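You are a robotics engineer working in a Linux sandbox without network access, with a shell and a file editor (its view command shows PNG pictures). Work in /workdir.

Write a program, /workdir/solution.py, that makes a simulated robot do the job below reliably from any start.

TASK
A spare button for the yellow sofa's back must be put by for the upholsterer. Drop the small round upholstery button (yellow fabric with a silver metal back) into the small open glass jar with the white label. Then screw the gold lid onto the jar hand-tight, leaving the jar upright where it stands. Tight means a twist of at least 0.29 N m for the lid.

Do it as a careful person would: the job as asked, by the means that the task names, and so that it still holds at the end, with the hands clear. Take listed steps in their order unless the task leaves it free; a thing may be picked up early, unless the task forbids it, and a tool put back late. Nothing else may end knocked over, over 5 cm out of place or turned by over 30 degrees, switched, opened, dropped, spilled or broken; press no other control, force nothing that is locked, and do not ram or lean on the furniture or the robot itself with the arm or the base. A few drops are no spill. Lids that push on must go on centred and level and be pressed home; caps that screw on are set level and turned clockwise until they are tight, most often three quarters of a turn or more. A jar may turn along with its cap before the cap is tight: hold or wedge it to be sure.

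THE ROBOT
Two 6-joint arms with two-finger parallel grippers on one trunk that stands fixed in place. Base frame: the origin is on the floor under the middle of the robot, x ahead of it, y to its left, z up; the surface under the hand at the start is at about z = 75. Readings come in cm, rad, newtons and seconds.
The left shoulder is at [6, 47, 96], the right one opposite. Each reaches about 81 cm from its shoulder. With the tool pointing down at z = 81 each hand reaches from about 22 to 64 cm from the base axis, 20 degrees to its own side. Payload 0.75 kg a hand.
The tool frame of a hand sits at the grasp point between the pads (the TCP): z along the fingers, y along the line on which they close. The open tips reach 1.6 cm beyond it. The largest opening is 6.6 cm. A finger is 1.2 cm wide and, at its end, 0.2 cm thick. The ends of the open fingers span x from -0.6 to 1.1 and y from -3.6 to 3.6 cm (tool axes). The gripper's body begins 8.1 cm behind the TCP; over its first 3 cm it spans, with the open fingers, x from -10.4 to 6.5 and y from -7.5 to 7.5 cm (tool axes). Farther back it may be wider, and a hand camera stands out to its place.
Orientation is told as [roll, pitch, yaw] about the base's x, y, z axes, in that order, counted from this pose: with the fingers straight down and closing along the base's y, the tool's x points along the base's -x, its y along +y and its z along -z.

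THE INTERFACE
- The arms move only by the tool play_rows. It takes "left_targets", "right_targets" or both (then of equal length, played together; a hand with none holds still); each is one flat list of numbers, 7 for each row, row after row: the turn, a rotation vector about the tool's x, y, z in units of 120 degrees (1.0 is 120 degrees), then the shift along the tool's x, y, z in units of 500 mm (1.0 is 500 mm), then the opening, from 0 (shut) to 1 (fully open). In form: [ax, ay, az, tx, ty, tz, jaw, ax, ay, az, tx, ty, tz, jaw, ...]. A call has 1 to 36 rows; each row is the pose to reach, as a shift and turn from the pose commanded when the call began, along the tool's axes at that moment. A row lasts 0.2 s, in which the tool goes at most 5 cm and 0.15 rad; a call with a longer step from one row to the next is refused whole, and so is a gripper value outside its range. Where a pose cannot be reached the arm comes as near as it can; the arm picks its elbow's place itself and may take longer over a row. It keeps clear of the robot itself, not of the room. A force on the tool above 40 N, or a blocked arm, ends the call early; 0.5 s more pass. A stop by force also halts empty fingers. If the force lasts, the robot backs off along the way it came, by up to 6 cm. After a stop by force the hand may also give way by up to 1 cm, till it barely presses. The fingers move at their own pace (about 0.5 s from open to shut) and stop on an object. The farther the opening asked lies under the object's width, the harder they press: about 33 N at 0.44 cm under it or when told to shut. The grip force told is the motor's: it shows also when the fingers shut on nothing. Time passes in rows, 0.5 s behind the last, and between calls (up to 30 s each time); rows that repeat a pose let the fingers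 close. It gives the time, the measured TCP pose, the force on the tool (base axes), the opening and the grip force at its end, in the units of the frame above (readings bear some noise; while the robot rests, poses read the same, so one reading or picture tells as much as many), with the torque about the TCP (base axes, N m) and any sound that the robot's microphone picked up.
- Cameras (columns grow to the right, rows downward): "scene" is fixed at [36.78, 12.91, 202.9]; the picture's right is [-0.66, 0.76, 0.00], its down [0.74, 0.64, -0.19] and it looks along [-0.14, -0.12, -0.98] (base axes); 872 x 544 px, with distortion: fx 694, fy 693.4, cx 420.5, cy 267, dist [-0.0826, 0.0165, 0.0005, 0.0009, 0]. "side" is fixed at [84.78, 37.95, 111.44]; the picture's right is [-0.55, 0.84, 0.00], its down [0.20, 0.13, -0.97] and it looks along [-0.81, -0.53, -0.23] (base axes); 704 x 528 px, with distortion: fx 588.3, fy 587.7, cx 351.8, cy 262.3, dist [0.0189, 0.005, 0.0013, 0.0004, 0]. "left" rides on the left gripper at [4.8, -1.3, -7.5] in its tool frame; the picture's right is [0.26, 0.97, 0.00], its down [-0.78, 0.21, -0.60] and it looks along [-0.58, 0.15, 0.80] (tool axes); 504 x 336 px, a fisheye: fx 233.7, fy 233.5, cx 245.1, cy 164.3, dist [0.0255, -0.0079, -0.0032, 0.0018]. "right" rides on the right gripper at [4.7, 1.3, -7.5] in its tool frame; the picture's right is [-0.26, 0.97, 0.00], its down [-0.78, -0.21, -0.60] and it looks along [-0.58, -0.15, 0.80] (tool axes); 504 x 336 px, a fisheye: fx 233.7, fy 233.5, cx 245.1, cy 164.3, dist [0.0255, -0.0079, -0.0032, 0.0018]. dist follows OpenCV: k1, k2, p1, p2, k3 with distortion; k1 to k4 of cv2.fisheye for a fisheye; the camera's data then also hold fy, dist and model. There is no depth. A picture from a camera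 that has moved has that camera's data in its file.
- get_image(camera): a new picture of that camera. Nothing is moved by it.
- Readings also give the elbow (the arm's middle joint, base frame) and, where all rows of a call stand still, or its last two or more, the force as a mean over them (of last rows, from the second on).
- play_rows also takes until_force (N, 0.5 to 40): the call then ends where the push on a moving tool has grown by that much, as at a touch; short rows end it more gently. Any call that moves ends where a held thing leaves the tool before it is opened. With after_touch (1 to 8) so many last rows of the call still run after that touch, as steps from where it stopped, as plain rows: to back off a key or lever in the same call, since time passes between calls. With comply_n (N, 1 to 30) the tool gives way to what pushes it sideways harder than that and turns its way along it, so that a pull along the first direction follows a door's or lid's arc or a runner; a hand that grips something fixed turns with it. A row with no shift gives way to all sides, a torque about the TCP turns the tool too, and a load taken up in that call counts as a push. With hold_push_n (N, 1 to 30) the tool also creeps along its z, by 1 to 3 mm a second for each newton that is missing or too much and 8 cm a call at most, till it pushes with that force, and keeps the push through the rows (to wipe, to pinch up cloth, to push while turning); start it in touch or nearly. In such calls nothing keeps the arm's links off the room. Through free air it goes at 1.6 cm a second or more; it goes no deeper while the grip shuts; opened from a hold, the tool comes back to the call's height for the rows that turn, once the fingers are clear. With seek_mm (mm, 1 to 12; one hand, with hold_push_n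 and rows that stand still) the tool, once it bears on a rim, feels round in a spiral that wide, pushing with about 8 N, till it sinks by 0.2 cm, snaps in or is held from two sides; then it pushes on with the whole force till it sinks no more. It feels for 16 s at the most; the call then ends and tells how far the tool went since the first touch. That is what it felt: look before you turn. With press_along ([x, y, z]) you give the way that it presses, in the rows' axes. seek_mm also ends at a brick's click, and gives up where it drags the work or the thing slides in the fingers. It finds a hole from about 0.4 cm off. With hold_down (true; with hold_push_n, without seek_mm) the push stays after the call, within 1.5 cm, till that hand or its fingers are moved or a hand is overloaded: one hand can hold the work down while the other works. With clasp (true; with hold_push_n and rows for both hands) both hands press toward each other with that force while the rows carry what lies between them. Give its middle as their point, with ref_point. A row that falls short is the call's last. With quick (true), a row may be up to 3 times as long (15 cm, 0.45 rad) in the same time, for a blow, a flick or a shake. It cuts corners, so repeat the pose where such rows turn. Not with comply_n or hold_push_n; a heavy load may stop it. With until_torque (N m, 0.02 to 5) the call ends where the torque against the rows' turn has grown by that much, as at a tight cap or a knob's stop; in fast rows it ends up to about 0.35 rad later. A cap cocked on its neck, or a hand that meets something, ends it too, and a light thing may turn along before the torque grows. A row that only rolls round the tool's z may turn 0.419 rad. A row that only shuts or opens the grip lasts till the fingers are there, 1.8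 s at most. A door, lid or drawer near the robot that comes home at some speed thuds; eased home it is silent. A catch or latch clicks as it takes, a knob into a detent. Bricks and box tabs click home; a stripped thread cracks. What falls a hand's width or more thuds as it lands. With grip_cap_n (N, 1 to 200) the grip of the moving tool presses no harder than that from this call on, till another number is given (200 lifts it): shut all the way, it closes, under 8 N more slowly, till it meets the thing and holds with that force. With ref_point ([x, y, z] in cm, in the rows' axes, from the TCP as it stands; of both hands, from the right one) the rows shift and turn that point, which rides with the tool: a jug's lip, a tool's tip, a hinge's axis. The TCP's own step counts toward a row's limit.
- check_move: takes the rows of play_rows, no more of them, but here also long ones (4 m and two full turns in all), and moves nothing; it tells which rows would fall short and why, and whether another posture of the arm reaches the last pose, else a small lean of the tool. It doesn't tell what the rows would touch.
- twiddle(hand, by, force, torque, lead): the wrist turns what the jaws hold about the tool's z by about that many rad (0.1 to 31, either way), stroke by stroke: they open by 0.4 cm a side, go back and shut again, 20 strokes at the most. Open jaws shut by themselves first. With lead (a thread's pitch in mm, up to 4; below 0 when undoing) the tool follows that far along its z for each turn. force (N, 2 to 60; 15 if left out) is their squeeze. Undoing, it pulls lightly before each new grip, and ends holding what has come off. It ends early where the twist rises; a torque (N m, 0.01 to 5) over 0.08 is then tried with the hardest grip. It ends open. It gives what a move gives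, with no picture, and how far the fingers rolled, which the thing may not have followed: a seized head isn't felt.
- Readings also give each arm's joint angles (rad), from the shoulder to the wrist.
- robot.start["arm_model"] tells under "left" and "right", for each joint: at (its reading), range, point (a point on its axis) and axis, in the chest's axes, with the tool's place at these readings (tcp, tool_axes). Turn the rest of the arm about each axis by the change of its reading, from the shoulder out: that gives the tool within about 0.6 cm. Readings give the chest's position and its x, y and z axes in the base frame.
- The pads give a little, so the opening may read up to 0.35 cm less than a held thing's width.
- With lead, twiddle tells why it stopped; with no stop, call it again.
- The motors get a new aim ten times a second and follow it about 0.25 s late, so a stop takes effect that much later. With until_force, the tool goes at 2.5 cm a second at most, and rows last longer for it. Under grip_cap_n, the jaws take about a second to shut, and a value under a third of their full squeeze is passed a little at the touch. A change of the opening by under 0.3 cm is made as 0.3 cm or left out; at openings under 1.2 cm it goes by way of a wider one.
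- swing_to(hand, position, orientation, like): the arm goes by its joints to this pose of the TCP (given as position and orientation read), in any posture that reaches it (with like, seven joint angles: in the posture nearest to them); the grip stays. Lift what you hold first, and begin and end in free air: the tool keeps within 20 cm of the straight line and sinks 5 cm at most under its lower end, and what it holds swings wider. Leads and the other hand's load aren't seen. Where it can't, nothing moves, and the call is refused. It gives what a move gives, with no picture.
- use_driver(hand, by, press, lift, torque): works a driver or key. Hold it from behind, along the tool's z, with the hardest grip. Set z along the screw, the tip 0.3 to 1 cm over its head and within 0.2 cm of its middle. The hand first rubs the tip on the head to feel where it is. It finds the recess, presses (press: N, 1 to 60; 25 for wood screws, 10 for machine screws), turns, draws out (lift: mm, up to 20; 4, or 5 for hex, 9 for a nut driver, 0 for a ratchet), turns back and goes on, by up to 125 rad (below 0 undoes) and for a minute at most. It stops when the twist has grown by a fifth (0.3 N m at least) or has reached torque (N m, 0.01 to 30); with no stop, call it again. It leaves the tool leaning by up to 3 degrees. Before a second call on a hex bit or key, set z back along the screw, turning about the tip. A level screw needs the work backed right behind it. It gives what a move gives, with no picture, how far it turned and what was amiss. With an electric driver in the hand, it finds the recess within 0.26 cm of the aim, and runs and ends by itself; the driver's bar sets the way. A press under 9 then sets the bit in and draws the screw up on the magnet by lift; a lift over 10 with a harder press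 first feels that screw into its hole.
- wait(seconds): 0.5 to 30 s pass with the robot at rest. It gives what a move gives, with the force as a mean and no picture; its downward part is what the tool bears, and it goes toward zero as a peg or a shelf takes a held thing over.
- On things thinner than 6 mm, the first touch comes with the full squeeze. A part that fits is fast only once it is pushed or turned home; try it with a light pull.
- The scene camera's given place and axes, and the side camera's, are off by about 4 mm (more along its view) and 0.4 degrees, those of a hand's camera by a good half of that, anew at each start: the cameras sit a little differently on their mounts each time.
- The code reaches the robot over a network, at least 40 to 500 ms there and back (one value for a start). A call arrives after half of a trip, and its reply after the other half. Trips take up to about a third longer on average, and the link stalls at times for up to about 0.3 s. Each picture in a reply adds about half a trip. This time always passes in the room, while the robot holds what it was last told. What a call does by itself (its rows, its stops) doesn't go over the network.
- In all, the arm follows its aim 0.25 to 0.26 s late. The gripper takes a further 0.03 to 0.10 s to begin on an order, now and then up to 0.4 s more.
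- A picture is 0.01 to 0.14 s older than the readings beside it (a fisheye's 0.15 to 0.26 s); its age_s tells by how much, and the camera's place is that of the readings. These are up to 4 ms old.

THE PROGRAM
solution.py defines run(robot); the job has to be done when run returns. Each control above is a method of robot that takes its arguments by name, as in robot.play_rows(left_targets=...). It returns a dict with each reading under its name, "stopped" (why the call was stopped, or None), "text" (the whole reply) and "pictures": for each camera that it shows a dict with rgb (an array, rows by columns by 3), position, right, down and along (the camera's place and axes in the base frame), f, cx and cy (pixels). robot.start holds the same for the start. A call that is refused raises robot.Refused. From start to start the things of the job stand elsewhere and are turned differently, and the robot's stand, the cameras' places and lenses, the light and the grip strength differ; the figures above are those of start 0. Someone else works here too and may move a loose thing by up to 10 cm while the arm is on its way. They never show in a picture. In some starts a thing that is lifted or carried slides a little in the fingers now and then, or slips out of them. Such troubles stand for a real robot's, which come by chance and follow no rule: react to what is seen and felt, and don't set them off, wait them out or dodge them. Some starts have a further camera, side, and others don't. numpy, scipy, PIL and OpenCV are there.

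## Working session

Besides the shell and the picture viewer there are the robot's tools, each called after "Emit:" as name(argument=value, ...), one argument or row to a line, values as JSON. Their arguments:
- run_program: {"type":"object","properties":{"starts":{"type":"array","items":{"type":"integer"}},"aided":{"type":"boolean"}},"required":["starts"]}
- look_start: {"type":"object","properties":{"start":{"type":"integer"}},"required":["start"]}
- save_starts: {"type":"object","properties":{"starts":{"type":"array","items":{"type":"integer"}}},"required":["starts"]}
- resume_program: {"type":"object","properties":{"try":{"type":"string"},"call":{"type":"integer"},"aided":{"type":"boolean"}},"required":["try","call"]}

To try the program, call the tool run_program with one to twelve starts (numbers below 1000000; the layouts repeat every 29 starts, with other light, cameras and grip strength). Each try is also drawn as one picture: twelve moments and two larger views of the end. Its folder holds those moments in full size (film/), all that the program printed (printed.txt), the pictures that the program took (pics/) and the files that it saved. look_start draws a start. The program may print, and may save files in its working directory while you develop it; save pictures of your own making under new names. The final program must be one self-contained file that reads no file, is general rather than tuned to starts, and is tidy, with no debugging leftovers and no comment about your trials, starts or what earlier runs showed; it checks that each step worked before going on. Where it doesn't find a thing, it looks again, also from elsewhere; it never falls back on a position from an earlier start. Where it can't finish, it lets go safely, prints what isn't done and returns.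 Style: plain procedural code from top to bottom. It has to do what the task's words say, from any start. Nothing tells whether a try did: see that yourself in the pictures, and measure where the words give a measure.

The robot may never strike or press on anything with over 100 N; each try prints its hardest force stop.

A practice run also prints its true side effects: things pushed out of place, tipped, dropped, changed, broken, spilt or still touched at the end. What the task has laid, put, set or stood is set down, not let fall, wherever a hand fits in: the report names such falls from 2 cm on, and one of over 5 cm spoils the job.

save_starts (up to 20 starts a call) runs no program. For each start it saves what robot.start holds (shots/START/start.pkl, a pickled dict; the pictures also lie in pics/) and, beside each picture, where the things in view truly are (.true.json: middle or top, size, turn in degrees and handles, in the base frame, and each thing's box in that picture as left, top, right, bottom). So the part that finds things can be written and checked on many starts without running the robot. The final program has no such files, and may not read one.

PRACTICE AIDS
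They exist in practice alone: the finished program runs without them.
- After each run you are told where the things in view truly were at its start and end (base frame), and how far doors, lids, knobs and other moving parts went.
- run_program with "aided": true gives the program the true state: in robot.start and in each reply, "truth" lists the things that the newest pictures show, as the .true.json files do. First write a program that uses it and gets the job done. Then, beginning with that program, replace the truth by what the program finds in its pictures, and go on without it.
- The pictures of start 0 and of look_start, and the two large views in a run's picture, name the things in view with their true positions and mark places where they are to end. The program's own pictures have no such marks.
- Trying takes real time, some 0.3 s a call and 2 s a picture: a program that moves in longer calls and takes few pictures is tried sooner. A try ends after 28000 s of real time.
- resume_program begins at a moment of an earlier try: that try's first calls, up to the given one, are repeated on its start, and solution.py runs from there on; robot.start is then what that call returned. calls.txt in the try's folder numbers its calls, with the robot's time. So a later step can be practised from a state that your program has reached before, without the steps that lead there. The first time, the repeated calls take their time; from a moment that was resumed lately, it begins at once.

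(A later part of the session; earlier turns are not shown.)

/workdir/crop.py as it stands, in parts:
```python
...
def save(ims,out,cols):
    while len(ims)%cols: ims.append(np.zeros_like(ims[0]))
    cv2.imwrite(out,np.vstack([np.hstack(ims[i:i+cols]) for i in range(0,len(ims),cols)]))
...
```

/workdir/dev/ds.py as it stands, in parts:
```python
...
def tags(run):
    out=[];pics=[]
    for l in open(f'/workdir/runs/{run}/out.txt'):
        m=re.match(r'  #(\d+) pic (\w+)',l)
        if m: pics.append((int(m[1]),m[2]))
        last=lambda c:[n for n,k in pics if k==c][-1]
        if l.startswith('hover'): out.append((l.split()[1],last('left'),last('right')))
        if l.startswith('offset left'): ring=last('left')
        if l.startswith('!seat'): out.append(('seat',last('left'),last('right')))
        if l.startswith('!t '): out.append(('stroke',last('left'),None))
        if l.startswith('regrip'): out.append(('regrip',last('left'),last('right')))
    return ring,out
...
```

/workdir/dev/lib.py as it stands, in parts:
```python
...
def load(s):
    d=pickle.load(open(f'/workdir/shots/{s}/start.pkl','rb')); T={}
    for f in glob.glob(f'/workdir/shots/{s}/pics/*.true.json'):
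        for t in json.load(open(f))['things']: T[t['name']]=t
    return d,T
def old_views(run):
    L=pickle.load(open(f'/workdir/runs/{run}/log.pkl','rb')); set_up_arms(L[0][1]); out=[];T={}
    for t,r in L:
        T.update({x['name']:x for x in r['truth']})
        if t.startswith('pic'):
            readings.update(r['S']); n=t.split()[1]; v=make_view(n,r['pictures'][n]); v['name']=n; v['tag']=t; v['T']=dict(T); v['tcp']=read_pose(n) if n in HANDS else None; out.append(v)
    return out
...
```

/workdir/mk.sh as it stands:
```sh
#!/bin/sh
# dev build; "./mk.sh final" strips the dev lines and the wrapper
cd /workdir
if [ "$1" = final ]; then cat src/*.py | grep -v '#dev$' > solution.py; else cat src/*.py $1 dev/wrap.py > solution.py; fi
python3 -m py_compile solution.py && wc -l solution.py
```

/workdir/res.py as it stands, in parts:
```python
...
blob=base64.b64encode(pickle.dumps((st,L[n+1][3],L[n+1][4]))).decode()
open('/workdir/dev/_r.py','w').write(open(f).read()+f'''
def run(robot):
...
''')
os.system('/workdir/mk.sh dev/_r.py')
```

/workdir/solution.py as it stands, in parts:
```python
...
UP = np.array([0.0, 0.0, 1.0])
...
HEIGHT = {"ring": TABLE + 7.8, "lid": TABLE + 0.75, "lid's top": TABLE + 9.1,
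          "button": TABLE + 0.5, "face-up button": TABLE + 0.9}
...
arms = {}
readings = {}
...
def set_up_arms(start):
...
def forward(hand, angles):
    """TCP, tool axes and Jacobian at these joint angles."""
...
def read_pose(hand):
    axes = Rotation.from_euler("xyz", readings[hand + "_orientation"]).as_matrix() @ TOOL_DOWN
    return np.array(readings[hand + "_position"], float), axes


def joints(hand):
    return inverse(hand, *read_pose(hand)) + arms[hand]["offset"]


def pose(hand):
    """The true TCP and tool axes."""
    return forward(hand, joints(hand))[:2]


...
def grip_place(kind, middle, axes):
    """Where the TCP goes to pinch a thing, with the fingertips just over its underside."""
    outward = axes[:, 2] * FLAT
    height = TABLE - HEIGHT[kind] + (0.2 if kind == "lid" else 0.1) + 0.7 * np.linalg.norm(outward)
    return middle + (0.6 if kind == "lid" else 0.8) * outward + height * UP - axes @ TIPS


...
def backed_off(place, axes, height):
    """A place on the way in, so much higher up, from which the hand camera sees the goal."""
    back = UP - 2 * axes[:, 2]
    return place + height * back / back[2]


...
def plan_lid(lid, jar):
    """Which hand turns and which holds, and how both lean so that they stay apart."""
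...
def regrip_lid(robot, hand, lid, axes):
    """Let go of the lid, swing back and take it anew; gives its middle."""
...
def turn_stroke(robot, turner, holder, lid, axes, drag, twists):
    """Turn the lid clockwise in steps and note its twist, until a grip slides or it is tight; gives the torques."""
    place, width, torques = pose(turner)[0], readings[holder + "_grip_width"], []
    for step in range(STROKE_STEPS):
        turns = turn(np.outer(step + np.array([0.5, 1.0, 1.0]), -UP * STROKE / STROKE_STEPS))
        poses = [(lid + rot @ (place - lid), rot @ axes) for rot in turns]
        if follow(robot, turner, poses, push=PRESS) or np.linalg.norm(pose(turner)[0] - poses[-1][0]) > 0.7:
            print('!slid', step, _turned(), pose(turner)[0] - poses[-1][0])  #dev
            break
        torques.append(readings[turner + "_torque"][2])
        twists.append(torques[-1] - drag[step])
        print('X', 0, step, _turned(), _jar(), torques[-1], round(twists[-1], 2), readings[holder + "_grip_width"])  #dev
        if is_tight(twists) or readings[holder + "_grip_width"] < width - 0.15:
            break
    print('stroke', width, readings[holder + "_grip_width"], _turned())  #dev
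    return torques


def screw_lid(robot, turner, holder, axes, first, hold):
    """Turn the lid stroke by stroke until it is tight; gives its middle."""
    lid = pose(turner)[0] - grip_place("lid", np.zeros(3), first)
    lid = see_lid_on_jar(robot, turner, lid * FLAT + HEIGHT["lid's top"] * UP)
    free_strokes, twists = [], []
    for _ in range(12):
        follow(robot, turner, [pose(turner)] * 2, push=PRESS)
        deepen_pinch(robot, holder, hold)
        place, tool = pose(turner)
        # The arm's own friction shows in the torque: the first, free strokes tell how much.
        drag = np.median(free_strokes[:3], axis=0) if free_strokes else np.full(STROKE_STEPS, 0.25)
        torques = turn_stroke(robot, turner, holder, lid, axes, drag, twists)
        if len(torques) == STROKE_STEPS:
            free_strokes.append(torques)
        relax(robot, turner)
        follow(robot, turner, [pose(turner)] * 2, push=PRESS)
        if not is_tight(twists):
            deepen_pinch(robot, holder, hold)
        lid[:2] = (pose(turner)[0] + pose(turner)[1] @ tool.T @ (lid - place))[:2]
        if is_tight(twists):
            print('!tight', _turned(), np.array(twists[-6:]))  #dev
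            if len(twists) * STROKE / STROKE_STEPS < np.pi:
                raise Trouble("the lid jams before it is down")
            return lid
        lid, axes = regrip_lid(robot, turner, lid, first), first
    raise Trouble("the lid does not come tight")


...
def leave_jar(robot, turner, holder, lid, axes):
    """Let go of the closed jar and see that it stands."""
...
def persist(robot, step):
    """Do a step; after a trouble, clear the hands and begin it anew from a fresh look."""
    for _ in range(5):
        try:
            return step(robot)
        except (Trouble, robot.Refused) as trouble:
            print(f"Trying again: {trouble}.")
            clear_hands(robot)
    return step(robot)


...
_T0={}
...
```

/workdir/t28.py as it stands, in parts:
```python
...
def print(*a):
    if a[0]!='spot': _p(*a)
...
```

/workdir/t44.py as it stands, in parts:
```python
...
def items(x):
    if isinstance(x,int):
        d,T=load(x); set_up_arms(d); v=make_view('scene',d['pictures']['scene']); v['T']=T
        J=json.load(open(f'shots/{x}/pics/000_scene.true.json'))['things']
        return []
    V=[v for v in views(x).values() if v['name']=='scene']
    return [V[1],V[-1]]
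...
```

Emit:
run_program(
  starts=[94,95],
  aided=true,
)

```text
start 94: the program ran to its end; ended at 293 s after 207 calls; force stops 0; side effects: none; picture: runs/068_start94/film.png
truly, at the start (base frame, cm): upholstery button middle [44.0, 8.0, 75.8], turned 135.0 degrees; button jar middle [31.8, 7.0, 79.6], turned -86.0 degrees; lid middle [40.0, -12.0, 75.7], turned -90.0 degrees; spare sofa leg middle [65.0, -6.0, 87.9], turned -86.0 degrees; spare corner block middle [65.0, -6.0, 76.9], turned -86.0 degrees
truly, at the end (base frame, cm): upholstery button middle [31.0, 7.2, 76.2], turned 162.0 degrees; button jar middle [31.4, 6.8, 79.6], turned -92.0 degrees; lid middle [31.4, 6.8, 83.9], turned 79.0 degrees; fabric swatch middle [64.6, 44.9, 75.1], its own corners [[58.6, 52.0, 75.1], [57.6, 39.1, 75.1], [70.5, 37.9, 75.1], [71.5, 50.8, 75.2]], 100% lying open
truly, parts that move: sewing drawer slides from 0 (shut) to 320 (open) mm: 0 at the start, 0 to 0 on the way, 0 at the end; linen drawer slides from 0 (shut) to 320 (open) mm: 0 at the start, 0 to 0 on the way, 0 at the end
!seat [0.06 0.26 2.21] [0.1 0.3 2.2]
!seat [-0.01 -0.19  1.49] [ 0.  -0.1  1.4]
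!tight 270.0 [0.07 0.26 0.28 0.45 0.53 0.62]

start 95: the program ran to its end; ended at 364 s after 233 calls; force stops 0; side effects: none; picture: runs/068_start95/film.png
truly, at the start (base frame, cm): upholstery button middle [32.2, 17.4, 75.8], turned 145.0 degrees; button jar middle [52.5, 3.8, 79.6], turned 114.0 degrees; lid middle [40.0, -12.0, 75.7], turned -90.0 degrees; fabric swatch middle [64.6, 12.9, 75.1], its own corners [[58.4, 19.8, 75.2], [57.8, 6.8, 75.1], [70.7, 6.1, 75.1], [71.3, 19.1, 75.1]], 100% lying open; fabric swatch middle [64.6, 28.9, 75.1], its own corners [[57.9, 35.3, 75.1], [58.3, 22.4, 75.1], [71.2, 22.6, 75.1], [70.8, 35.5, 75.1]], 100% lying open; sewing drawer middle [52.0, 24.7, 63.7], slid to 0.0 (shut 0.0, open 32.0); spare sofa leg middle [65.0, -6.0, 87.9], turned -86.0 degrees
truly, at the end (base frame, cm): upholstery button middle [52.5, 2.9, 76.2], turned 178.0 degrees; button jar middle [52.6, 2.6, 79.6], turned 97.0 degrees
truly, parts that move: sewing drawer slides from 0 (shut) to 320 (open) mm: 0 at the start, 0 to 0 on the way, 0 at the end; dial turns from 0 (shut) to 355 (open) degrees: 0 at the start, 0 to 0 on the way, 0 at the end; sticky lint roll turns from 0 (shut) to 360 (open) degrees: -0 at the start, -0 to -0 on the way, -0 at the end
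!seat [-0.04 -0.01  1.51] [0.  0.1 1.4]
!slid 4 263.0 [ 0.23 -0.39 -0.11]
!tight 270.0 [0.06 0.25 0.29 0.33 0.44 0.58]
```

```bash
cd /workdir && cat dev/wrap.py; grep -E "^X|^stroke|^!" runs/068_start94/out.txt | tail -22 | cut -c1-130; grep -E "^X|^stroke|^!" runs/068_start95/out.txt | tail -14| cut -c1-130
```

```text
# ======== dev wrapper ========
import pickle as _pk, io as _io, contextlib as _cl, traceback as _tb
_LOG=[]; _TRUTH={}
def _rel():
    return np.array(_TRUTH['lid']['centre'])-[*_TRUTH['button jar']['centre'][:2],82.8] if _TRUTH and not _T0.update(a=_TRUTH['lid']['yaw']-_TRUTH['button jar']['yaw']) else ''
_T0={}
def _turned(): return (_T0.setdefault('a',_TRUTH['lid']['yaw']-_TRUTH['button jar']['yaw'])-_TRUTH['lid']['yaw']+_TRUTH['button jar']['yaw'])%360 if _TRUTH else 0
def _jar(): return _TRUTH['button jar']['yaw'] if _TRUTH else 0
class _Rob:
    def __init__(s,r): s.r=r; s.start=r.start; s.Refused=r.Refused; s.n=0; s.keep('start',{},r.start)
    def keep(s,name,kw,rep):
        for t in rep.get('truth',[]): _TRUTH[t['name']]=t
        import copy
        _LOG.append((name,kw,dict(rep),{k:v for k,v in readings.items() if k not in('pictures','truth','text')},{h:{k:copy.deepcopy(v) for k,v in a.items() if k in('offset','sightings','mount','aim','band','lead','jaw','load')} for h,a in arms.items()}))
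    def __getattr__(s,name):
        def f(**kw):
            rep=getattr(s.r,name)(**kw); s.n+=1; s.keep(name,kw,rep)
            tr=' '.join(f"{k[:1] if k!='button jar' else 'j'}{_TRUTH[k]['centre']}y{_TRUTH[k].get('yaw')}t{_TRUTH[k].get('tilt')}" for k in('upholstery button','button jar','lid') if k in _TRUTH).replace(', ',' ')
            if name=='get_image': print(f'  #{s.n} pic',kw['camera'])
            else:
                h='left' if 'left_targets' in kw else 'right'
                ex=[l for l in rep['text'].split('\n') if not l.startswith(('left_','right_','chest','t:')) and 'joints allow' not in l and not l.startswith('stops so far')]
                if h+'_position' in rep: print(f"  #{s.n} t{rep['t']:.0f} {h[0]}{len(kw.get(h+'_targets',[]))//7} p{rep[h+'_position']} F{rep[h+'_force']} T{rep[h+'_torque']} w{rep[h+'_grip_width']} g{rep[h+'_gripper_force']:.0f}".replace(', ',' '),tr if tr!=getattr(_Rob,'last','') else '',*ex); _Rob.last=tr
            return rep
        return f
_run=run
def run(robot):
    np.set_printoptions(suppress=True,linewidth=200,precision=2)
    buf=_io.StringIO()
    try:
        with _cl.redirect_stdout(buf): _run(_Rob(robot))
    except Exception: buf.write(_tb.format_exc()+'!EXC '+_tb.format_exc().split('\n')[-2])
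    open('out.txt','w').write(buf.getvalue()); _pk.dump(_LOG,open('log.pkl','wb'))
    print('\n'.join(l for l in buf.getvalue().split('\n') if l[:1] in('!','N','T'))[-700:])
X 0 4 157.0 -87.0 0.05 -0.03 6.5
X 0 5 164.0 -87.0 0.16 0.04 6.5
X 0 6 172.0 -87.0 0.24 0.05 6.5
X 0 7 180.0 -87.0 0.2 0.02 6.5
stroke 6.5 6.5 180.0
X 0 0 187.0 -87.0 0.08 -0.03 6.5
X 0 1 195.0 -87.0 0.12 0.05 6.5
X 0 2 202.0 -87.0 0.04 0.01 6.5
X 0 3 210.0 -87.0 0.01 -0.03 6.5
X 0 4 217.0 -87.0 0.09 0.04 6.5
X 0 5 225.0 -87.0 0.15 0.01 6.5
X 0 6 232.0 -87.0 0.17 -0.03 6.5
X 0 7 240.0 -87.0 0.14 -0.05 6.5
stroke 6.5 6.5 240.0
X 0 0 245.0 -88.0 0.18 0.07 6.5
X 0 1 252.0 -88.0 0.33 0.26 6.5
X 0 2 257.0 -88.0 0.31 0.28 6.5
X 0 3 260.0 -88.0 0.49 0.45 6.52
X 0 4 265.0 -90.0 0.58 0.53 6.52
X 0 5 270.0 -91.0 0.76 0.62 6.52
stroke 6.5 6.52 270.0
!tight 270.0 [0.07 0.26 0.28 0.45 0.53 0.62]
X 0 5 223.0 112.0 0.24 0.03 6.46
X 0 6 231.0 112.0 0.25 -0.01 6.46
X 0 7 238.0 112.0 0.29 0.02 6.46
stroke 6.48 6.46 238.0
X 0 0 246.0 112.0 0.3 0.06 6.43
X 0 1 252.0 111.0 0.45 0.25 6.41
X 0 2 257.0 109.0 0.49 0.29 6.36
X 0 3 262.0 106.0 0.45 0.33 6.31
!slid 4 263.0 [ 0.23 -0.39 -0.11]
stroke 6.43 6.09 263.0
X 0 0 264.0 97.0 0.68 0.44 6.51
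X 0 1 270.0 97.0 0.78 0.58 6.51
stroke 6.51 6.51 270.0
!tight 270.0 [0.06 0.25 0.29 0.33 0.44 0.58]
```

```bash
cd /workdir && cat > res2.py <<'E'
# res2.py devrun : resume a log-less try just after a regrip look, borrowing the calibration of a dev run on the same start
import pickle,sys,base64,os,re,numpy as np
run=sys.argv[1]
L=pickle.load(open(f'/workdir/runs/{run}/log.pkl','rb'))
out=open(f'/workdir/runs/{run}/out.txt').read()
T=[float(l.split()[5]) for l in out.split('\n') if l.startswith('X ')][:24]
loc={m[0]:[float(x) for x in m[1].split()] for m in re.findall(r'locate (ring|lid) scene \[([^\]]*)\]',out)}
n=[i for i,l in enumerate(L) if l[0]=='get_image'][-2]
st={k:v for k,v in L[0][2].items() if k not in('pictures','truth','text')}
blob=base64.b64encode(pickle.dumps((st,L[n+1][4],T,loc))).decode()
open('/workdir/dev/_r.py','w').write(f'''
def run(robot):
    import pickle,base64
    st,ar,T,loc=pickle.loads(base64.b64decode("{blob}"))
    set_up_arms(st); readings.update(robot.start)
    for h in ar: arms[h].update(ar[h])
    readings.update(robot.wait(seconds=0.5))
    turner,holder,pick,first,hold=plan_lid(np.array(loc['lid']),np.array(loc['ring']))
    readings.update(robot.swing_to(hand=turner,position=list(np.array(readings[turner+'_position'])+0.5*UP),orientation=readings[turner+'_orientation'])) if not arms[turner].update(aim=(read_pose(turner)[0]+0.5*UP,read_pose(turner)[1])) else 0
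    a=arms[holder]; a['aim']=forward(holder,joints(holder)-a['offset']+a['lead'])[:2]
    _T0['a']={sys.argv[2]}
    offset=grip_place("lid", np.zeros(3), first)
    lid=pose(turner)[0]-backed_off(offset,first,2.5); lid[2]=HEIGHT["lid's top"]
    lid=regrip_lid(robot,turner,lid,first)
    screw_lid.pre=np.reshape(T,(3,8)).tolist()
    try:
        lid=screw_lid(robot,turner,holder,first,first,hold)
        leave_jar(robot, turner, holder, lid, first)
    except Trouble as t: print('Not done',t)
''')
os.system('/workdir/mk.sh dev/_r.py')
s=open('/workdir/solution.py').read()
assert 'free_strokes, twists = [], []' in s
s=s.replace('free_strokes, twists = [], []','free_strokes, twists = screw_lid.pre, [0.0]*32').replace('for _ in range(12):','for _ in range(5):')
open('/workdir/solution.py','w').write(s)
E
python res2.py 068_start94 97
```

```text
1057 solution.py
```

Emit:
resume_program(
  try="063_start94",
  call=172,
  aided=true,
)

```text
start 94: the program ran to its end; ended at 354 s after 94 calls; force stops 0; side effects: button jar is still touched; button jar/cap is still touched; picture: runs/069_start94/film.png
truly, at the start (base frame, cm): upholstery button middle [44.0, 8.0, 75.8], turned 135.0 degrees; button jar middle [31.8, 7.0, 79.6], turned -86.0 degrees; lid middle [40.0, -12.0, 75.7], turned -90.0 degrees; spare sofa leg middle [65.0, -6.0, 87.9], turned -86.0 degrees; spare corner block middle [65.0, -6.0, 76.9], turned -86.0 degrees
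truly, at the end (base frame, cm): upholstery button middle [31.1, 6.9, 76.3], turned 149.0 degrees; button jar middle [31.2, 6.9, 79.7], turned -108.0 degrees; lid middle [31.3, 6.9, 83.9], turned 79.0 degrees; sewing drawer middle [52.0, 24.7, 63.7], slid to 0.0 (shut 0.0, open 32.0); fabric swatch middle [64.6, 12.9, 75.1], its own corners [[58.4, 19.8, 75.2], [57.8, 6.8, 75.1], [70.7, 6.1, 75.1], [71.3, 19.1, 75.1]], 100% lying open; spare corner block middle [65.0, -6.0, 76.9], turned -86.0 degrees; spare sofa leg middle [65.0, -6.0, 87.9], turned -86.0 degrees; fabric swatch middle [64.6, 28.9, 75.1], its own corners [[57.9, 35.3, 75.1], [58.3, 22.4, 75.1], [71.2, 22.6, 75.1], [70.8, 35.5, 75.1]], 100% lying open
truly, parts that move: sewing drawer slides from 0 (shut) to 320 (open) mm: 0 at the start, 0 to 0 on the way, 0 at the end
!slid 0 269.0 [-0.07 -0.16 -0.94]
!slid 0 269.0 [-0.05 -0.13 -0.95]
!slid 1 270.0 [-0.13 -0.23 -1.14]
Not done the lid does not come tight
```

Emit:
resume_program(
  try="063_start94",
  call=194,
  aided=true,
)

```text
start 94: the program ran to its end; ended at 371 s after 83 calls; force stops 0; side effects: button jar is still touched; button jar/cap is still touched; picture: runs/070_start94/film.png
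truly, at the start (base frame, cm): upholstery button middle [44.0, 8.0, 75.8], turned 135.0 degrees; button jar middle [31.8, 7.0, 79.6], turned -86.0 degrees; lid middle [40.0, -12.0, 75.7], turned -90.0 degrees; spare sofa leg middle [65.0, -6.0, 87.9], turned -86.0 degrees; spare corner block middle [65.0, -6.0, 76.9], turned -86.0 degrees
truly, at the end (base frame, cm): upholstery button middle [31.0, 6.6, 76.2], turned 147.0 degrees; button jar middle [31.1, 6.6, 79.7], turned -109.0 degrees; lid middle [31.1, 6.6, 83.9], turned 79.0 degrees; sewing drawer middle [52.0, 24.7, 63.7], slid to 0.0 (shut 0.0, open 32.0); fabric swatch middle [64.6, 12.9, 75.1], its own corners [[58.4, 19.8, 75.2], [57.8, 6.8, 75.1], [70.7, 6.1, 75.1], [71.3, 19.1, 75.1]], 100% lying open; spare corner block middle [65.0, -6.0, 76.9], turned -86.0 degrees; spare sofa leg middle [65.0, -6.0, 87.9], turned -86.0 degrees; fabric swatch middle [64.6, 28.9, 75.1], its own corners [[57.9, 35.3, 75.1], [58.3, 22.4, 75.1], [71.2, 22.6, 75.1], [70.8, 35.5, 75.1]], 100% lying open
truly, parts that move: sewing drawer slides from 0 (shut) to 320 (open) mm: 0 at the start, 0 to 0 on the way, 0 at the end
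!slid 0 270.0 [-0.08 -0.21 -1.02]
!slid 0 270.0 [-0.07 -0.15 -0.96]
!slid 0 269.0 [-0.07 -0.15 -0.9 ]
!slid 1 270.0 [-0.07 -0.19 -1.19]
Not done the lid does not come tight
```

```bash
cd /workdir && for r in 069 070; do echo $r; grep -E "^X|^stroke|^!" runs/${r}_start94/out.txt | tail -24 | cut -c1-130; done; sed -n '172,225p' runs/063_start94/calls.txt | awk '{printf "%.1f%s ", $2-p, ($4=="get_image"?"P\n":""); p=$2}'
```

```text
069
X 0 0 246.0 -95.0 0.22 0.11 6.5
X 0 1 253.0 -95.0 0.31 0.24 6.5
X 0 2 260.0 -95.0 0.5 0.47 6.5
X 0 3 267.0 -95.0 0.54 0.5 6.5
X 0 4 270.0 -101.0 0.28 0.23 6.27
stroke 6.5 6.27 270.0
!slid 0 269.0 [-0.07 -0.16 -0.94]
stroke 6.5 6.47 269.0
!slid 0 269.0 [-0.05 -0.13 -0.95]
stroke 6.47 6.47 269.0
X 0 0 270.0 -103.0 0.2 0.09 6.47
X 0 1 270.0 -108.0 0.17 0.1 6.3
stroke 6.47 6.3 270.0
X 0 0 270.0 -108.0 0.13 0.02 6.5
!slid 1 270.0 [-0.13 -0.23 -1.14]
stroke 6.5 6.5 270.0
070
!slid 0 270.0 [-0.08 -0.21 -1.02]
stroke 6.47 6.47 270.0
!slid 0 270.0 [-0.07 -0.15 -0.96]
stroke 6.47 6.44 270.0
!slid 0 269.0 [-0.07 -0.15 -0.9 ]
stroke 6.44 6.44 269.0
X 0 0 269.0 -106.0 0.16 0.05 6.33
X 0 1 270.0 -109.0 0.12 0.05 6.27
stroke 6.44 6.27 270.0
X 0 0 270.0 -109.0 0.23 0.12 6.5
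!slid 1 270.0 [-0.07 -0.19 -1.19]
stroke 6.5 6.5 270.0
240.6P
 1.8 1.2 1.4 1.2 1.5 1.1 1.2 1.2 1.2 1.2 1.7 0.8 1.0 1.3 2.2 1.1 0.8 0.8 1.8 1.7 2.4 0.1P
 1.8 1.2 1.4 1.2 1.2 1.5 1.1 1.7 0.8 1.0 0.8 1.9 1.6 1.4 0.1P
 1.8 1.2 1.2 1.4 1.3 1.2 1.6 1.0 1.2 0.8 1.0 0.8 1.0 1.6 1.4 0.1P
 
```

```bash
cd /workdir && grep -v "lag" runs/069_start94/out.txt | sed -n 1,62p | sed 's/u\[[^]]*\]y[-0-9.]*t[0-9]* //' | cut -c1-175
```

```text
  #1 t242 r0 p[31.58 5.73 87.46] F[-10.1 -14.5 -0.5] T[0.22 -0.29 -0.06] w6.61 g0 j[31.4 6.9 79.7]y-95.0t0 l[31.4 6.8 83.9]y123.0t0
  #2 t244 r0 p[31.51 5.61 87.38] F[-4.0 -6.8 1.6] T[0.32 -0.15 -0.1] w6.61 g0 
  #3 t244 r1 p[31.44 5.44 87.16] F[3.0 3.8 4.7] T[-0.24 0.22 0.08] w6.61 g0 
  #4 t245 r1 p[31.44 5.43 87.13] F[1.4 2.0 4.2] T[-0.28 0.17 0.13] w6.61 g0 
  #5 t247 r5 p[31.3 5.1 88.31] F[3.4 5.9 -7.0] T[0.07 -0.08 0.04] w6.61 g0 
  #6 t248 r3 p[31.33 5.24 86.51] F[1.1 3.0 5.2] T[-0.34 0.13 0.13] w6.61 g0 
  #7 pic right
spot lid's top [31.42  7.14 83.85] d [ 0.24  0.39 -0.25] tilt [-0.23  1.05] seen 0.90 agree 0.58
votes [-0.37 -0.47]
  #8 t250 r5 p[31.56 6.26 86.25] F[-8.0 -14.5 1.4] T[0.02 -0.02 -0.02] w6.61 g0 
  #9 t252 r4 p[31.57 6.59 85.46] F[1.6 2.1 4.9] T[-0.42 0.13 0.12] w6.61 g0 
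  #10 t253 r3 p[31.59 6.36 84.84] F[-10.4 -15.6 0.0] T[0.36 -0.08 -0.15] w6.61 g0 
  #11 t254 r1 p[31.58 6.39 84.85] F[-7.0 -11.2 3.0] T[0.11 -0.27 -0.1] w5.6 g24 j[31.4 6.9 79.7]y-95.0t0 l[31.4 6.9 83.9]y123.0t0
  #12 pic right
spot lid's top [31.42  7.24 83.82] d [ 0.09  0.46 -0.28] tilt [0.15 0.65] seen 0.96 agree 0.58
votes [-0.45 -0.54]
  #13 t256 r2 p[31.59 6.37 84.84] F[-8.3 -11.9 13.7] T[0.53 0.05 -0.21] w5.6 g23 j[31.4 6.9 79.6]y-95.0t0 l[31.4 6.9 83.9]y123.0t0
  #14 t257 r3 p[31.55 6.4 84.84] F[4.9 8.6 19.8] T[-0.25 0.58 0.22] w5.6 g24 j[31.4 6.9 79.6]y-95.0t0 l[31.4 6.9 83.9]y116.0t0
X 0 0 246.0 -95.0 0.22 0.11 6.5
  #15 t258 r3 p[31.5 6.46 84.87] F[4.5 6.3 19.7] T[-0.24 0.48 0.31] w5.6 g24 j[31.4 6.9 79.6]y-95.0t0 l[31.4 6.9 83.9]y109.0t0
X 0 1 253.0 -95.0 0.31 0.24 6.5
  #16 t260 r3 p[31.45 6.5 84.88] F[5.7 7.2 18.9] T[-0.25 0.43 0.5] w5.6 g24 j[31.4 6.9 79.6]y-95.0t0 l[31.4 6.9 83.9]y102.0t0
X 0 2 260.0 -95.0 0.5 0.47 6.5
  #17 t261 r3 p[31.43 6.54 84.88] F[3.0 3.4 19.0] T[-0.29 0.25 0.54] w5.6 g23 j[31.4 6.9 79.6]y-95.0t0 l[31.4 6.9 83.9]y95.0t0
X 0 3 267.0 -95.0 0.54 0.5 6.5
  #18 t262 r3 p[31.44 6.55 84.9] F[-4.4 -11.9 13.3] T[0.35 -0.28 0.28] w5.6 g24 j[31.4 6.9 79.6]y-101.0t0 l[31.4 6.9 83.9]y86.0t0
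X 0 4 270.0 -101.0 0.28 0.23 6.27
stroke 6.5 6.27 270.0
  #19 t263 r1 p[31.42 6.57 84.89] F[-1.8 -2.6 1.9] T[-0.25 0.08 0.04] w5.6 g24 j[31.4 6.9 79.7]y-101.0t0 l[31.4 6.9 83.9]y86.0t0
  #20 t264 r2 p[31.44 6.56 84.9] F[-5.4 -11.3 16.2] T[0.1 -0.35 0.07] w5.6 g24 j[31.4 6.9 79.6]y-101.0t0 l[31.4 6.9 83.9]y86.0t0
  #21 t266 l1 p[32.0 8.6 79.86] F[-2.8 3.9 0.9] T[0.04 -0.02 -0.11] w6.61 g0 
  #22 t268 l7 p[31.78 8.35 79.93] F[18.1 -5.9 -10.2] T[-0.03 0.24 -0.26] w6.61 g0 
  #23 t268 l1 p[31.77 8.34 79.94] F[16.2 -3.6 -2.5] T[-0.17 0.37 -0.1] w6.52 g22 
  #24 t269 l1 p[31.76 8.35 79.94] F[2.1 -1.3 -0.3] T[0.06 0.0 0.11] w6.52 g22 
  #25 t270 r1 p[31.45 6.59 84.9] F[3.0 10.0 2.7] T[-0.55 0.1 -0.02] w5.6 g24 j[31.4 6.9 79.7]y-101.0t0 l[31.4 6.9 83.9]y86.0t0
  #26 t272 r1 p[31.41 6.62 84.91] F[3.2 7.2 2.1] T[-0.43 0.05 -0.06] w6.58 g0 j[31.4 6.9 79.6]y-101.0t0 l[31.4 6.9 83.9]y86.0t0
  #27 t273 r5 p[31.4 6.67 86.84] F[0.5 1.4 -8.3] T[0.3 -0.23 0.07] w6.58 g0 
  #28 t276 r9 p[31.78 5.73 87.25] F[-9.0 -14.5 0.1] T[0.24 -0.32 -0.09] w6.58 g0 
  #29 pic right
spot lid's top [31.44  7.18 83.83] d [ 0.12  0.24 -0.27] tilt [-0.12  1.3 ] seen 0.90 agree 0.61
votes [-0.38 -0.37]
  #30 t278 r4 p[31.81 6.44 86.68] F[-8.2 -17.9 0.5] T[0.31 -0.23 -0.03] w6.58 g0 
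  #31 t279 r4 p[31.75 6.56 85.46] F[1.3 0.3 4.9] T[-0.3 0.09 0.13] w6.58 g0 
  #32 t280 r3 p[31.73 6.55 84.76] F[2.2 2.4 5.0] T[-0.39 0.14 0.12] w6.58 g0 
  #33 t282 r1 p[31.63 6.62 84.75] F[-4.2 -7.8 3.8] T[0.39 -0.26 -0.32] w5.66 g24 j[31.5 7.0 79.7]y-101.0t0 l[31.5 7.0 83.9]y86.0t0
  #34 t283 r2 p[31.62 6.59 84.74] F[-3.9 -6.0 16.3] T[0.56 -0.16 -0.41] w5.66 g24 j[31.4 7.0 79.6]y-101.0t0 l[31.4 7.0 83.9]y86.0t0
  #35 t284 r3 p[31.55 6.45 83.83] F[7.9 12.9 14.6] T[-0.16 0.39 -0.02] w5.57 g21 j[31.4 6.9 79.6]y-102.0t0 l[31.4 6.9 83.9]y86.0t0
!slid 0 269.0 [-0.07 -0.16 -0.94]
stroke 6.5 6.47 269.0
  #36 t285 r1 p[31.53 6.46 83.83] F[-1.0 0.1 -0.2] T[0.25 -0.22 -0.04] w5.57 g21 
  #37 t286 r2 p[31.55 6.45 83.84] F[-6.9 -11.4 14.1] T[0.48 -0.09 -0.18] w5.57 g21 
  #38 t287 r1 p[31.53 6.46 83.83] F[-5.3 -8.2 0.2] T[0.31 -0.28 -0.07] w5.57 g21 
  #39 t288 r1 p[31.55 6.44 83.82] F[0.6 0.6 -0.5] T[0.1 0.03 -0.02] w6.55 g0 j[31.4 6.9 79.7]y-102.0t0 l[31.4 6.9 83.9]y86.0t0
  #40 t290 r5 p[31.47 6.25 85.49] F[0.2 0.5 -8.3] T[0.37 -0.15 -0.09] w6.55 g0 j[31.4 6.9 79.6]y-102.0t0 l[31.4 6.9 83.9]y86.0t0
  #41 t291 r4 p[31.4 5.45 87.01] F[9.6 19.3 -4.8] T[0.12 -0.21 -0.03] w6.55 g0 
  #42 pic right
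spot lid's top [31.41  7.18 83.83] d [ 0.06  0.44 -0.26] tilt [-0.15  1.15] seen 0.89 agree 0.59
votes [-0.39 -0.5 ]
  #43 t293 r4 p[31.67 6.3 86.58] F[-10.1 -18.1 -1.4] T[0.33 -0.14 -0.1] w6.55 g0 
  #44 t294 r4 p[31.57 6.66 85.73] F[2.0 2.0 5.6] T[-0.35 0.12 0.15] w6.55 g0 
  #45 t296 r3 p[31.74 6.55 85.0] F[1.9 4.2 5.4] T[-0.25 0.29 0.03] w6.55 g0 
  #46 t297 r1 p[31.63 6.59 84.99] F[3.0 6.5 7.5] T[-0.24 0.21 0.06] w5.66 g24 j[31.5 7.0 79.7]y-102.0t0 l[31.5 7.0 83.9]y86.0t0
```

```bash
cd /workdir && python res2.py 068_start95 -116 && cat > tw.py <<'E'
import glob,sys
for f in sorted(glob.glob('/workdir/runs/*/out.txt')):
    src=open(f.replace('out.txt','solution.py')).read()
    if 'drag[step]' not in src or f.split('/')[-2][:3]<sys.argv[1]: continue
    o=[];n=0
    for l in open(f):
        w=l.split()
        if l.startswith('X ') and len(w)>=8:
            n+=1
            if n>30 and (o or float(w[6])>0.2): o.append((f'{float(w[3]):.0f}:' if float(w[3]) else '')+f'{100*float(w[6]):.0f}')
        elif l.startswith('!slid'): o.append(f'S{w[1]}' + ('' if n>30 else f'(n{n})'))
        elif l.startswith('stroke') and o: o.append('J|' if float(w[2])<float(w[1])-0.15 else '|')
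    if o: print(f.split('/')[-2].replace('start',''),n,' '.join(o[:-1]+[o[-1].strip('|')])[:110])
E
python tw.py 000
```

```text
1057 solution.py
020_1 40 258:36 262:36 265:51 270:50 J| 270:12 271:36 
020_6 38 253:26 260:34 263:42 269:42 J| 270:72 
021_0 36 257:29 264:52 271:75 
021_2 40 255:27 259:34 262:31 263:48 J| 264:29 268:47 271:63 
021_3 38 257:34 263:50 269:50 271:60 J| 271:54 
021_4 38 254:26 260:39 266:42 270:34 271:77 J
021_5 43 252:27 258:38 262:44 | 262:40 263:21 262:33 262:32 263:77 
022_27 37 253:22 259:40 266:50 270:61 
022_5 37 256:36 261:39 265:38 
022_7 37 251:28 259:41 263:42 267:46 
022_8 38 257:27 261:32 267:46 J| 270:66 
022_9 37 255:22 261:46 268:51 271:72 
024_10 38 253:26 257:31 261:44 J| 262:44 267:48 
024_11 37 258:37 264:48 270:54 
024_12 39 259:32 263:41 J| 265:38 271:53 
024_14 36 256:33 263:42 270:46 
024_15 37 254:27 261:42 267:51 270:55 
024_16 39 256:29 261:30 262:35 J| 263:46 270:53 
024_3 39 255:29 262:47 269:49 270:-14 J| 270:8 270:45 J
027_17 37 252:29 259:38 265:48 270:59 
027_18 37 254:31 260:37 262:38 265:47 
027_19 37 253:27 258:37 266:53 269:66 
027_20 38 258:29 263:40 269:40 270:36 J
027_21 37 255:21 261:36 267:51 271:46 
027_22 37 256:30 259:37 264:43 269:41 
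027_23 41 254:23 259:27 262:39 262:7 J| 267:51 270:19 S2 | 270:44 
027_24 37 256:34 260:43 266:47 J
027_25 37 258:34 261:37 J| 265:59 
027_26 37 253:24 260:40 267:50 270:79 
027_28 37 255:32 262:44 268:47 270:81 
028_40 36 41 45 54 
028_41 36 39 53 71 
028_42 36 41 46 51 
028_43 40 30 29 23 41 J| 31 39 43 
028_44 37 37 33 35 J
028_45 37 38 46 110 
028_46 37 22 33 54 75 
028_48 37 36 54 56 
028_49 41 27 42 53 -5 8 J| 29 49 S2 J| 82 
037_50 39 26 37 28 6 J| 53 96 
037_51 37 27 37 42 41 
037_52 37 25 41 44 42 
037_53 37 24 41 49 51 
037_54 38 22 37 35 13 J| 49 
037_55 40 23 25 J| 36 33 38 15 J| 70 
037_56 40 21 22 30 44 51 S5 J| 11 27 J| 55 
037_57 36 22 36 51 61 
037_58 37 23 35 31 52 62 
037_59 37 34 41 37 
037_60 38 32 42 43 55 J
037_61 38 24 26 27 38 J| 60 
040_47 37 252:21 259:37 265:53 271:59 
041_62 38 30 38 33 J| 49 
041_63 37 46 48 89 
041_64 41 31 45 12 20 J| 36 6 J| 49 58 
041_65 38 25 32 45 0 J| 66 
041_66 38 22 32 35 40 S5 J| 42 
041_67 37 27 45 55 59 
041_68 37 31 39 36 46 
041_69 37 21 43 45 61 
041_71 37 25 40 55 92 
041_72 37 21 41 53 73 
041_73 37 34 45 46 J
068_94 38 252:26 257:28 260:45 265:53 270:62 
068_95 38 252:25 257:29 262:33 S4 J| 264:44 270:58 
069_94 8 S0(n5) | S0(n5) | J| S1(n8) 
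070_94 3 S0(n0) | S0(n0) | S0(n0) | J| S1(n3) 
```

Emit:
resume_program(
  try="063_start95",
  call=223,
  aided=true,
)

```text
start 95: the program ran to its end; ended at 430 s after 53 calls; force stops 0; side effects: none; picture: runs/071_start95/film.png
truly, at the start (base frame, cm): upholstery button middle [32.2, 17.4, 75.8], turned 145.0 degrees; button jar middle [52.5, 3.8, 79.6], turned 114.0 degrees; lid middle [40.0, -12.0, 75.7], turned -90.0 degrees; fabric swatch middle [64.6, 12.9, 75.1], its own corners [[58.4, 19.8, 75.2], [57.8, 6.8, 75.1], [70.7, 6.1, 75.1], [71.3, 19.1, 75.1]], 100% lying open; fabric swatch middle [64.6, 28.9, 75.1], its own corners [[57.9, 35.3, 75.1], [58.3, 22.4, 75.1], [71.2, 22.6, 75.1], [70.8, 35.5, 75.1]], 100% lying open; sewing drawer middle [52.0, 24.7, 63.7], slid to 0.0 (shut 0.0, open 32.0); spare sofa leg middle [65.0, -6.0, 87.9], turned -86.0 degrees
truly, at the end (base frame, cm): upholstery button middle [52.9, 3.5, 76.2], turned 177.0 degrees; button jar middle [52.9, 3.5, 79.6], turned 98.0 degrees; lid middle [52.9, 3.5, 83.9], turned 72.0 degrees; fabric swatch middle [64.6, 12.9, 75.1], its own corners [[58.4, 19.8, 75.2], [57.8, 6.8, 75.1], [70.7, 6.1, 75.1], [71.3, 19.1, 75.1]], 100% lying open; spare sofa leg middle [65.0, -6.0, 87.9], turned -86.0 degrees; spare corner block middle [65.0, -6.0, 76.9], turned -86.0 degrees; fabric swatch middle [64.6, 28.9, 75.1], its own corners [[57.9, 35.3, 75.1], [58.3, 22.4, 75.1], [71.2, 22.6, 75.1], [70.8, 35.5, 75.1]], 100% lying open; scrubbing brush middle [79.0, 30.3, 79.2], turned -94.0 degrees; dial middle [90.0, 18.0, 79.8], turned to 0.0 degrees (shut 0.0, open 355.0); kitchen timer middle [90.0, 18.0, 76.7], turned -90.0 degrees; fabric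 swatch middle [64.6, 44.9, 75.1], its own corners [[58.6, 52.0, 75.1], [57.6, 39.1, 75.1], [70.5, 37.9, 75.1], [71.5, 50.8, 75.2]], 100% lying open; pressing board middle [67.8, -33.0, 75.7], turned -90.0 degrees; armrest cover middle [68.0, -33.4, 76.5], its own corners [[55.6, -17.7, 76.5], [55.7, -47.1, 76.5], [78.4, -48.1, 76.9], [78.4, -18.9, 76.6]], 100% lying open; tall glass middle [96.0, -4.0, 83.8], turned -90.0 degrees
truly, parts that move: sewing drawer slides from 0 (shut) to 320 (open) mm: 0 at the start, 0 to 0 on the way, 0 at the end; dial turns from 0 (shut) to 355 (open) degrees: 0 at the start, 0 to 0 on the way, 0 at the end
!slid 0 269.0 [-0.09 -1.35 -2.63]
!tight 271.0 [0.   0.   0.   0.   0.59 0.8 ]
```

```bash
cd /workdir && grep -v "lag" runs/071_start95/out.txt | sed -n 1,24p | sed 's/u\[[^]]*\]y[-0-9.]*t[0-9]* //' | cut -c1-160; sed -n '200,288p' runs/063_start95/calls.txt | awk '{printf "%.1f%s ", $2-p, ($4=="get_image"?"P\n":""); p=$2}'; echo; python - <<'E'
import glob,json
from PIL import Image
import numpy as np
fs=sorted(glob.glob('/workdir/runs/063_start95/pics/*_right.png'))[-6:]
for f in fs: print(f[-13:],json.load(open(f[:-3]+'json'))['position'])
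im=[np.array(Image.open(f).convert('RGB')) for f in fs]
Image.fromarray(np.vstack([np.hstack(im[:3]),np.hstack(im[3:])])).resize((1134,504)).save('/workdir/v95.png')
E
```

```text
  #1 t356 r0 p[52.55 -0.92 85.78] F[-16.0 -9.6 4.1] T[0.04 -0.05 -0.35] w6.6 g0 j[52.5 2.8 79.7]y103.0t0 l[52.5 2.8 83.9]y79.0t0
  #2 t358 r0 p[52.52 -0.99 85.63] F[-0.4 0.1 1.9] T[0.03 -0.17 -0.34] w6.6 g0 
  #3 t359 r1 p[52.49 -1.04 85.35] F[0.9 1.3 4.7] T[0.04 -0.14 -0.26] w6.6 g0 
  #4 t360 r1 p[52.45 -1.1 85.13] F[0.5 1.3 3.3] T[0.08 0.02 -0.14] w6.6 g0 
  #5 t362 r5 p[52.16 -1.36 85.85] F[3.3 2.6 -8.7] T[0.05 -0.17 -0.35] w6.6 g0 j[52.5 2.8 79.7]y103.0t0 l[52.5 2.8 83.9]y79.0t0
  #6 t364 r5 p[52.19 -1.09 87.61] F[17.4 10.8 -5.6] T[0.02 0.24 0.23] w6.6 g0 
  #7 pic right
spot lid's top [52.37  0.32 84.45] d [-0.3  -0.02  0.35] tilt [1.34 1.76] seen 0.88 agree 0.49
votes [0.87 0.24]
  #8 t366 r6 p[52.28 0.47 86.68] F[-18.7 -14.0 2.8] T[0.15 -0.23 -0.25] w6.6 g0 
  #9 t368 r5 p[52.26 0.61 87.0] F[9.3 7.1 -7.6] T[-0.01 0.02 0.05] w6.6 g0 
  #10 t370 r3 p[52.39 0.58 86.14] F[-1.4 -1.9 4.6] T[0.01 0.05 0.0] w6.6 g0 
  #11 t371 r1 p[52.66 0.32 86.11] F[-0.2 -1.7 4.3] T[-0.01 0.02 0.02] w5.37 g32 j[52.4 2.8 79.7]y103.0t0 l[52.4 2.8 83.9]y78.0t0
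  #12 pic right
spot lid's top [52.98  1.43 83.92] d [ 0.32  1.24 -0.18] tilt [-0.38  0.21] seen 0.94 agree 0.66
votes [-0.55 -1.26]
  #13 t373 r2 p[52.65 0.19 85.99] F[3.6 4.1 13.7] T[0.44 -0.23 -0.34] w5.34 g31 
  #14 t375 r3 p[52.41 -1.15 83.27] F[-11.1 -10.6 -0.1] T[0.08 -0.22 -0.19] w0.0 g25 j[53.1 3.6 79.7]y101.0t0 l[53.1 3.6 83.9]y76.0t0 stopped in row 3 (right han
!slid 0 269.0 [-0.09 -1.35 -2.63]
stroke 6.53 6.53 269.0
  #15 t376 r1 p[52.53 -0.99 83.67] F[-8.5 -7.8 -2.5] T[0.09 -0.16 -0.21] w0.0 g25 j[53.1 3.6 79.7]y101.0t0 l[53.1 3.7 83.9]y77.0t0
  #16 t377 r2 p[52.32 -1.34 82.77] F[-16.0 -13.7 6.8] T[0.16 -0.28 -0.25] w0.0 g24 j[53.1 3.6 79.7]y101.0t0 l[53.1 3.6 83.9]y77.0t0
  #17 t378 r1 p[52.43 -1.17 83.16] F[-8.3 -8.4 -3.3] T[-0.1 -0.04 -0.16] w0.0 g25 j[53.1 3.6 79.7]y101.0t0 l[53.1 3.7 83.9]y77.0t0
  #18 t379 r1 p[52.37 -0.95 83.35] F[1.5 1.6 -2.8] T[-0.13 0.07 0.08] w6.6 g0 j[53.1 3.6 79.7]y101.0t0 l[53.1 3.6 83.9]y77.0t0
321.8P
 2.4 1.4 1.5 1.4 1.7 1.2 1.3 1.4 1.4 1.4 1.4 1.0 1.0 1.2 1.4 2.4 1.2 1.0 1.3 1.1 1.8 2.6 0.3P
 2.6 2.0 1.9 1.3 1.8 1.8 1.8 1.8 1.8 1.8 1.9 1.6 1.0 1.2 1.8 1.6 0.3P
 2.9 1.9 1.8 2.0 1.6 1.7 1.8 1.8 1.8 1.8 1.5 1.8 1.8 0.9 1.0 2.0 1.8 0.3P
 2.8 2.0 1.7 2.0 1.8 1.8 1.5 1.8 1.8 1.6 1.5 1.6 1.6 1.7 1.0 1.1 1.8 1.6 0.3P
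 2.6 2.0 1.4 1.7 1.0 3.2 2.8 4.8 1.2 2.1 4.5 
212_right.png [51.29, -8.95, 88.74]
236_right.png [51.12, -9.1, 88.67]
260_right.png [50.53, -9.73, 86.21]
279_right.png [50.79, -10.2, 86.28]
298_right.png [50.49, -10.96, 87.3]
319_right.png [50.59, -9.89, 86.31]
```

View /workdir/v95.png

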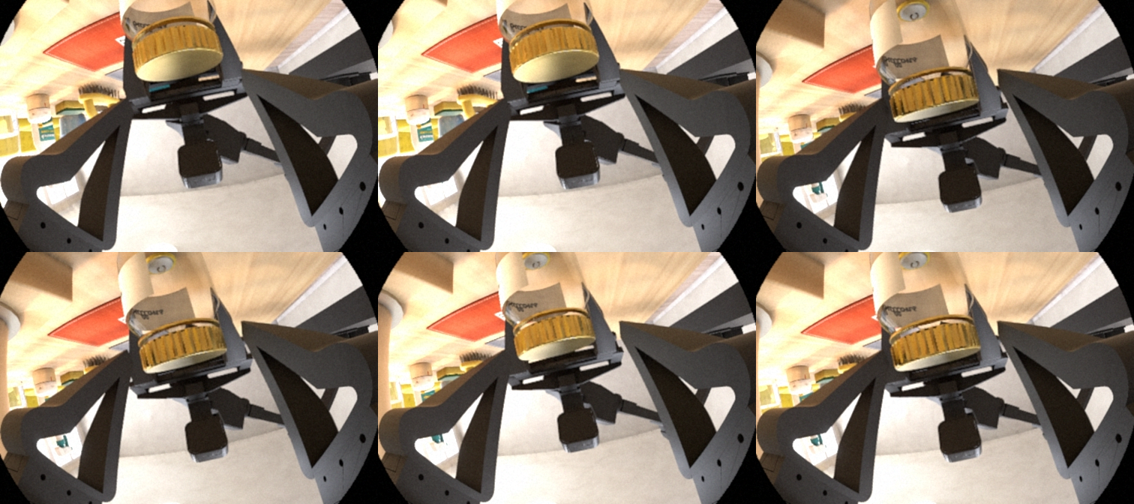

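```bash
cd /workdir && cat > stops.py <<'E'
import glob,re,collections
C=collections.defaultdict(list)
for f in sorted(glob.glob('/workdir/runs/*/out.txt')):
    for l in open(f):
        m=re.match(r'  #(\d+) t\d+ .* g-?\d+ (.*)',l)
        if m:
            t=re.sub(r'[ujl]\[[^]]*\]y\S*','',m[2]).strip()
            if t: C[re.sub(r'[-\d.]+|left(?= hand)|right','N',t)[:420]].append(f.split('/')[-2].replace('start','')+'#'+m[1])
for k,v in sorted(C.items(),key=lambda kv:-len(kv[1]))[:12]: print(len(v),v[-3:],k)
E
python stops.py
```

```text
106 ['007_0#145', '007_0#146', '007_0#147'] stops so far: N, the hardest at N N
54 ['044_60#34', '044_69#46', '068_94#32'] heard: thud
17 ['041_66#201', '068_95#195', '071_95#14'] stopped in row N (N hand): the held thing left the tool; the commanded pose is now the measured one
13 ['036_42#29', '043_58#30', '044_56#30'] heard: thud stopped in row N (N hand): the held thing left the tool; the commanded pose is now the measured one
12 ['013_15#162', '013_15#199', '022_3#194'] stopped in row N (N hand): the force on the tool passed its limit at N N (the readings are from after the stop); the commanded pose is now the measured one
8 ['013_3#95', '013_3#104', '013_3#120'] stopped in row N (N hand): the torque grew by the amount asked; the commanded pose is now the measured one
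4 ['013_15#184', '013_15#190', '013_15#193'] N hand out of reach, approached as far as the arm can: row N (row N: joint N at its end (N is at the shoulder); short by N cm and N rad)
3 ['013_15#173', '013_15#176', '022_3#195'] stopped in row N (N hand): the force on the tool passed its limit at N N (the readings are from after the stop) (hand on the other arm); the commanded pose is now the measured one
2 ['007_0#17', '007_0#21'] stops so far: N, the hardest at N N stopped in row N (N hand): the force on the tool passed its limit at N N (the readings are from after the stop); the commanded pose is now the measured one
1 ['012_4#2'] the N tool went since the first touch: [N, N, N]
1 ['013_15#187'] N hand out of reach, approached as far as the arm can: row N (row N: joint N at its end (N is at the shoulder); short by N cm and N rad) stopped in row N (N hand): the force on the tool passed its limit at N N (the readings are from after the stop) (hand on the other arm); the commanded pose is now the measured one
1 ['021_7#82'] heard: thud, thud, thud, thud
```

```bash
cd /workdir && cat > solution.py <<'E'
def run(robot):
    s=robot.start
    print([l for l in s['text'].split('\n') if not l.startswith(('left_','right_','chest'))], s['stopped'], s['right_position'], s['right_torque'], s['left_grip_width'], s['right_joint angles'])
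E
```

```text
(no output)
```

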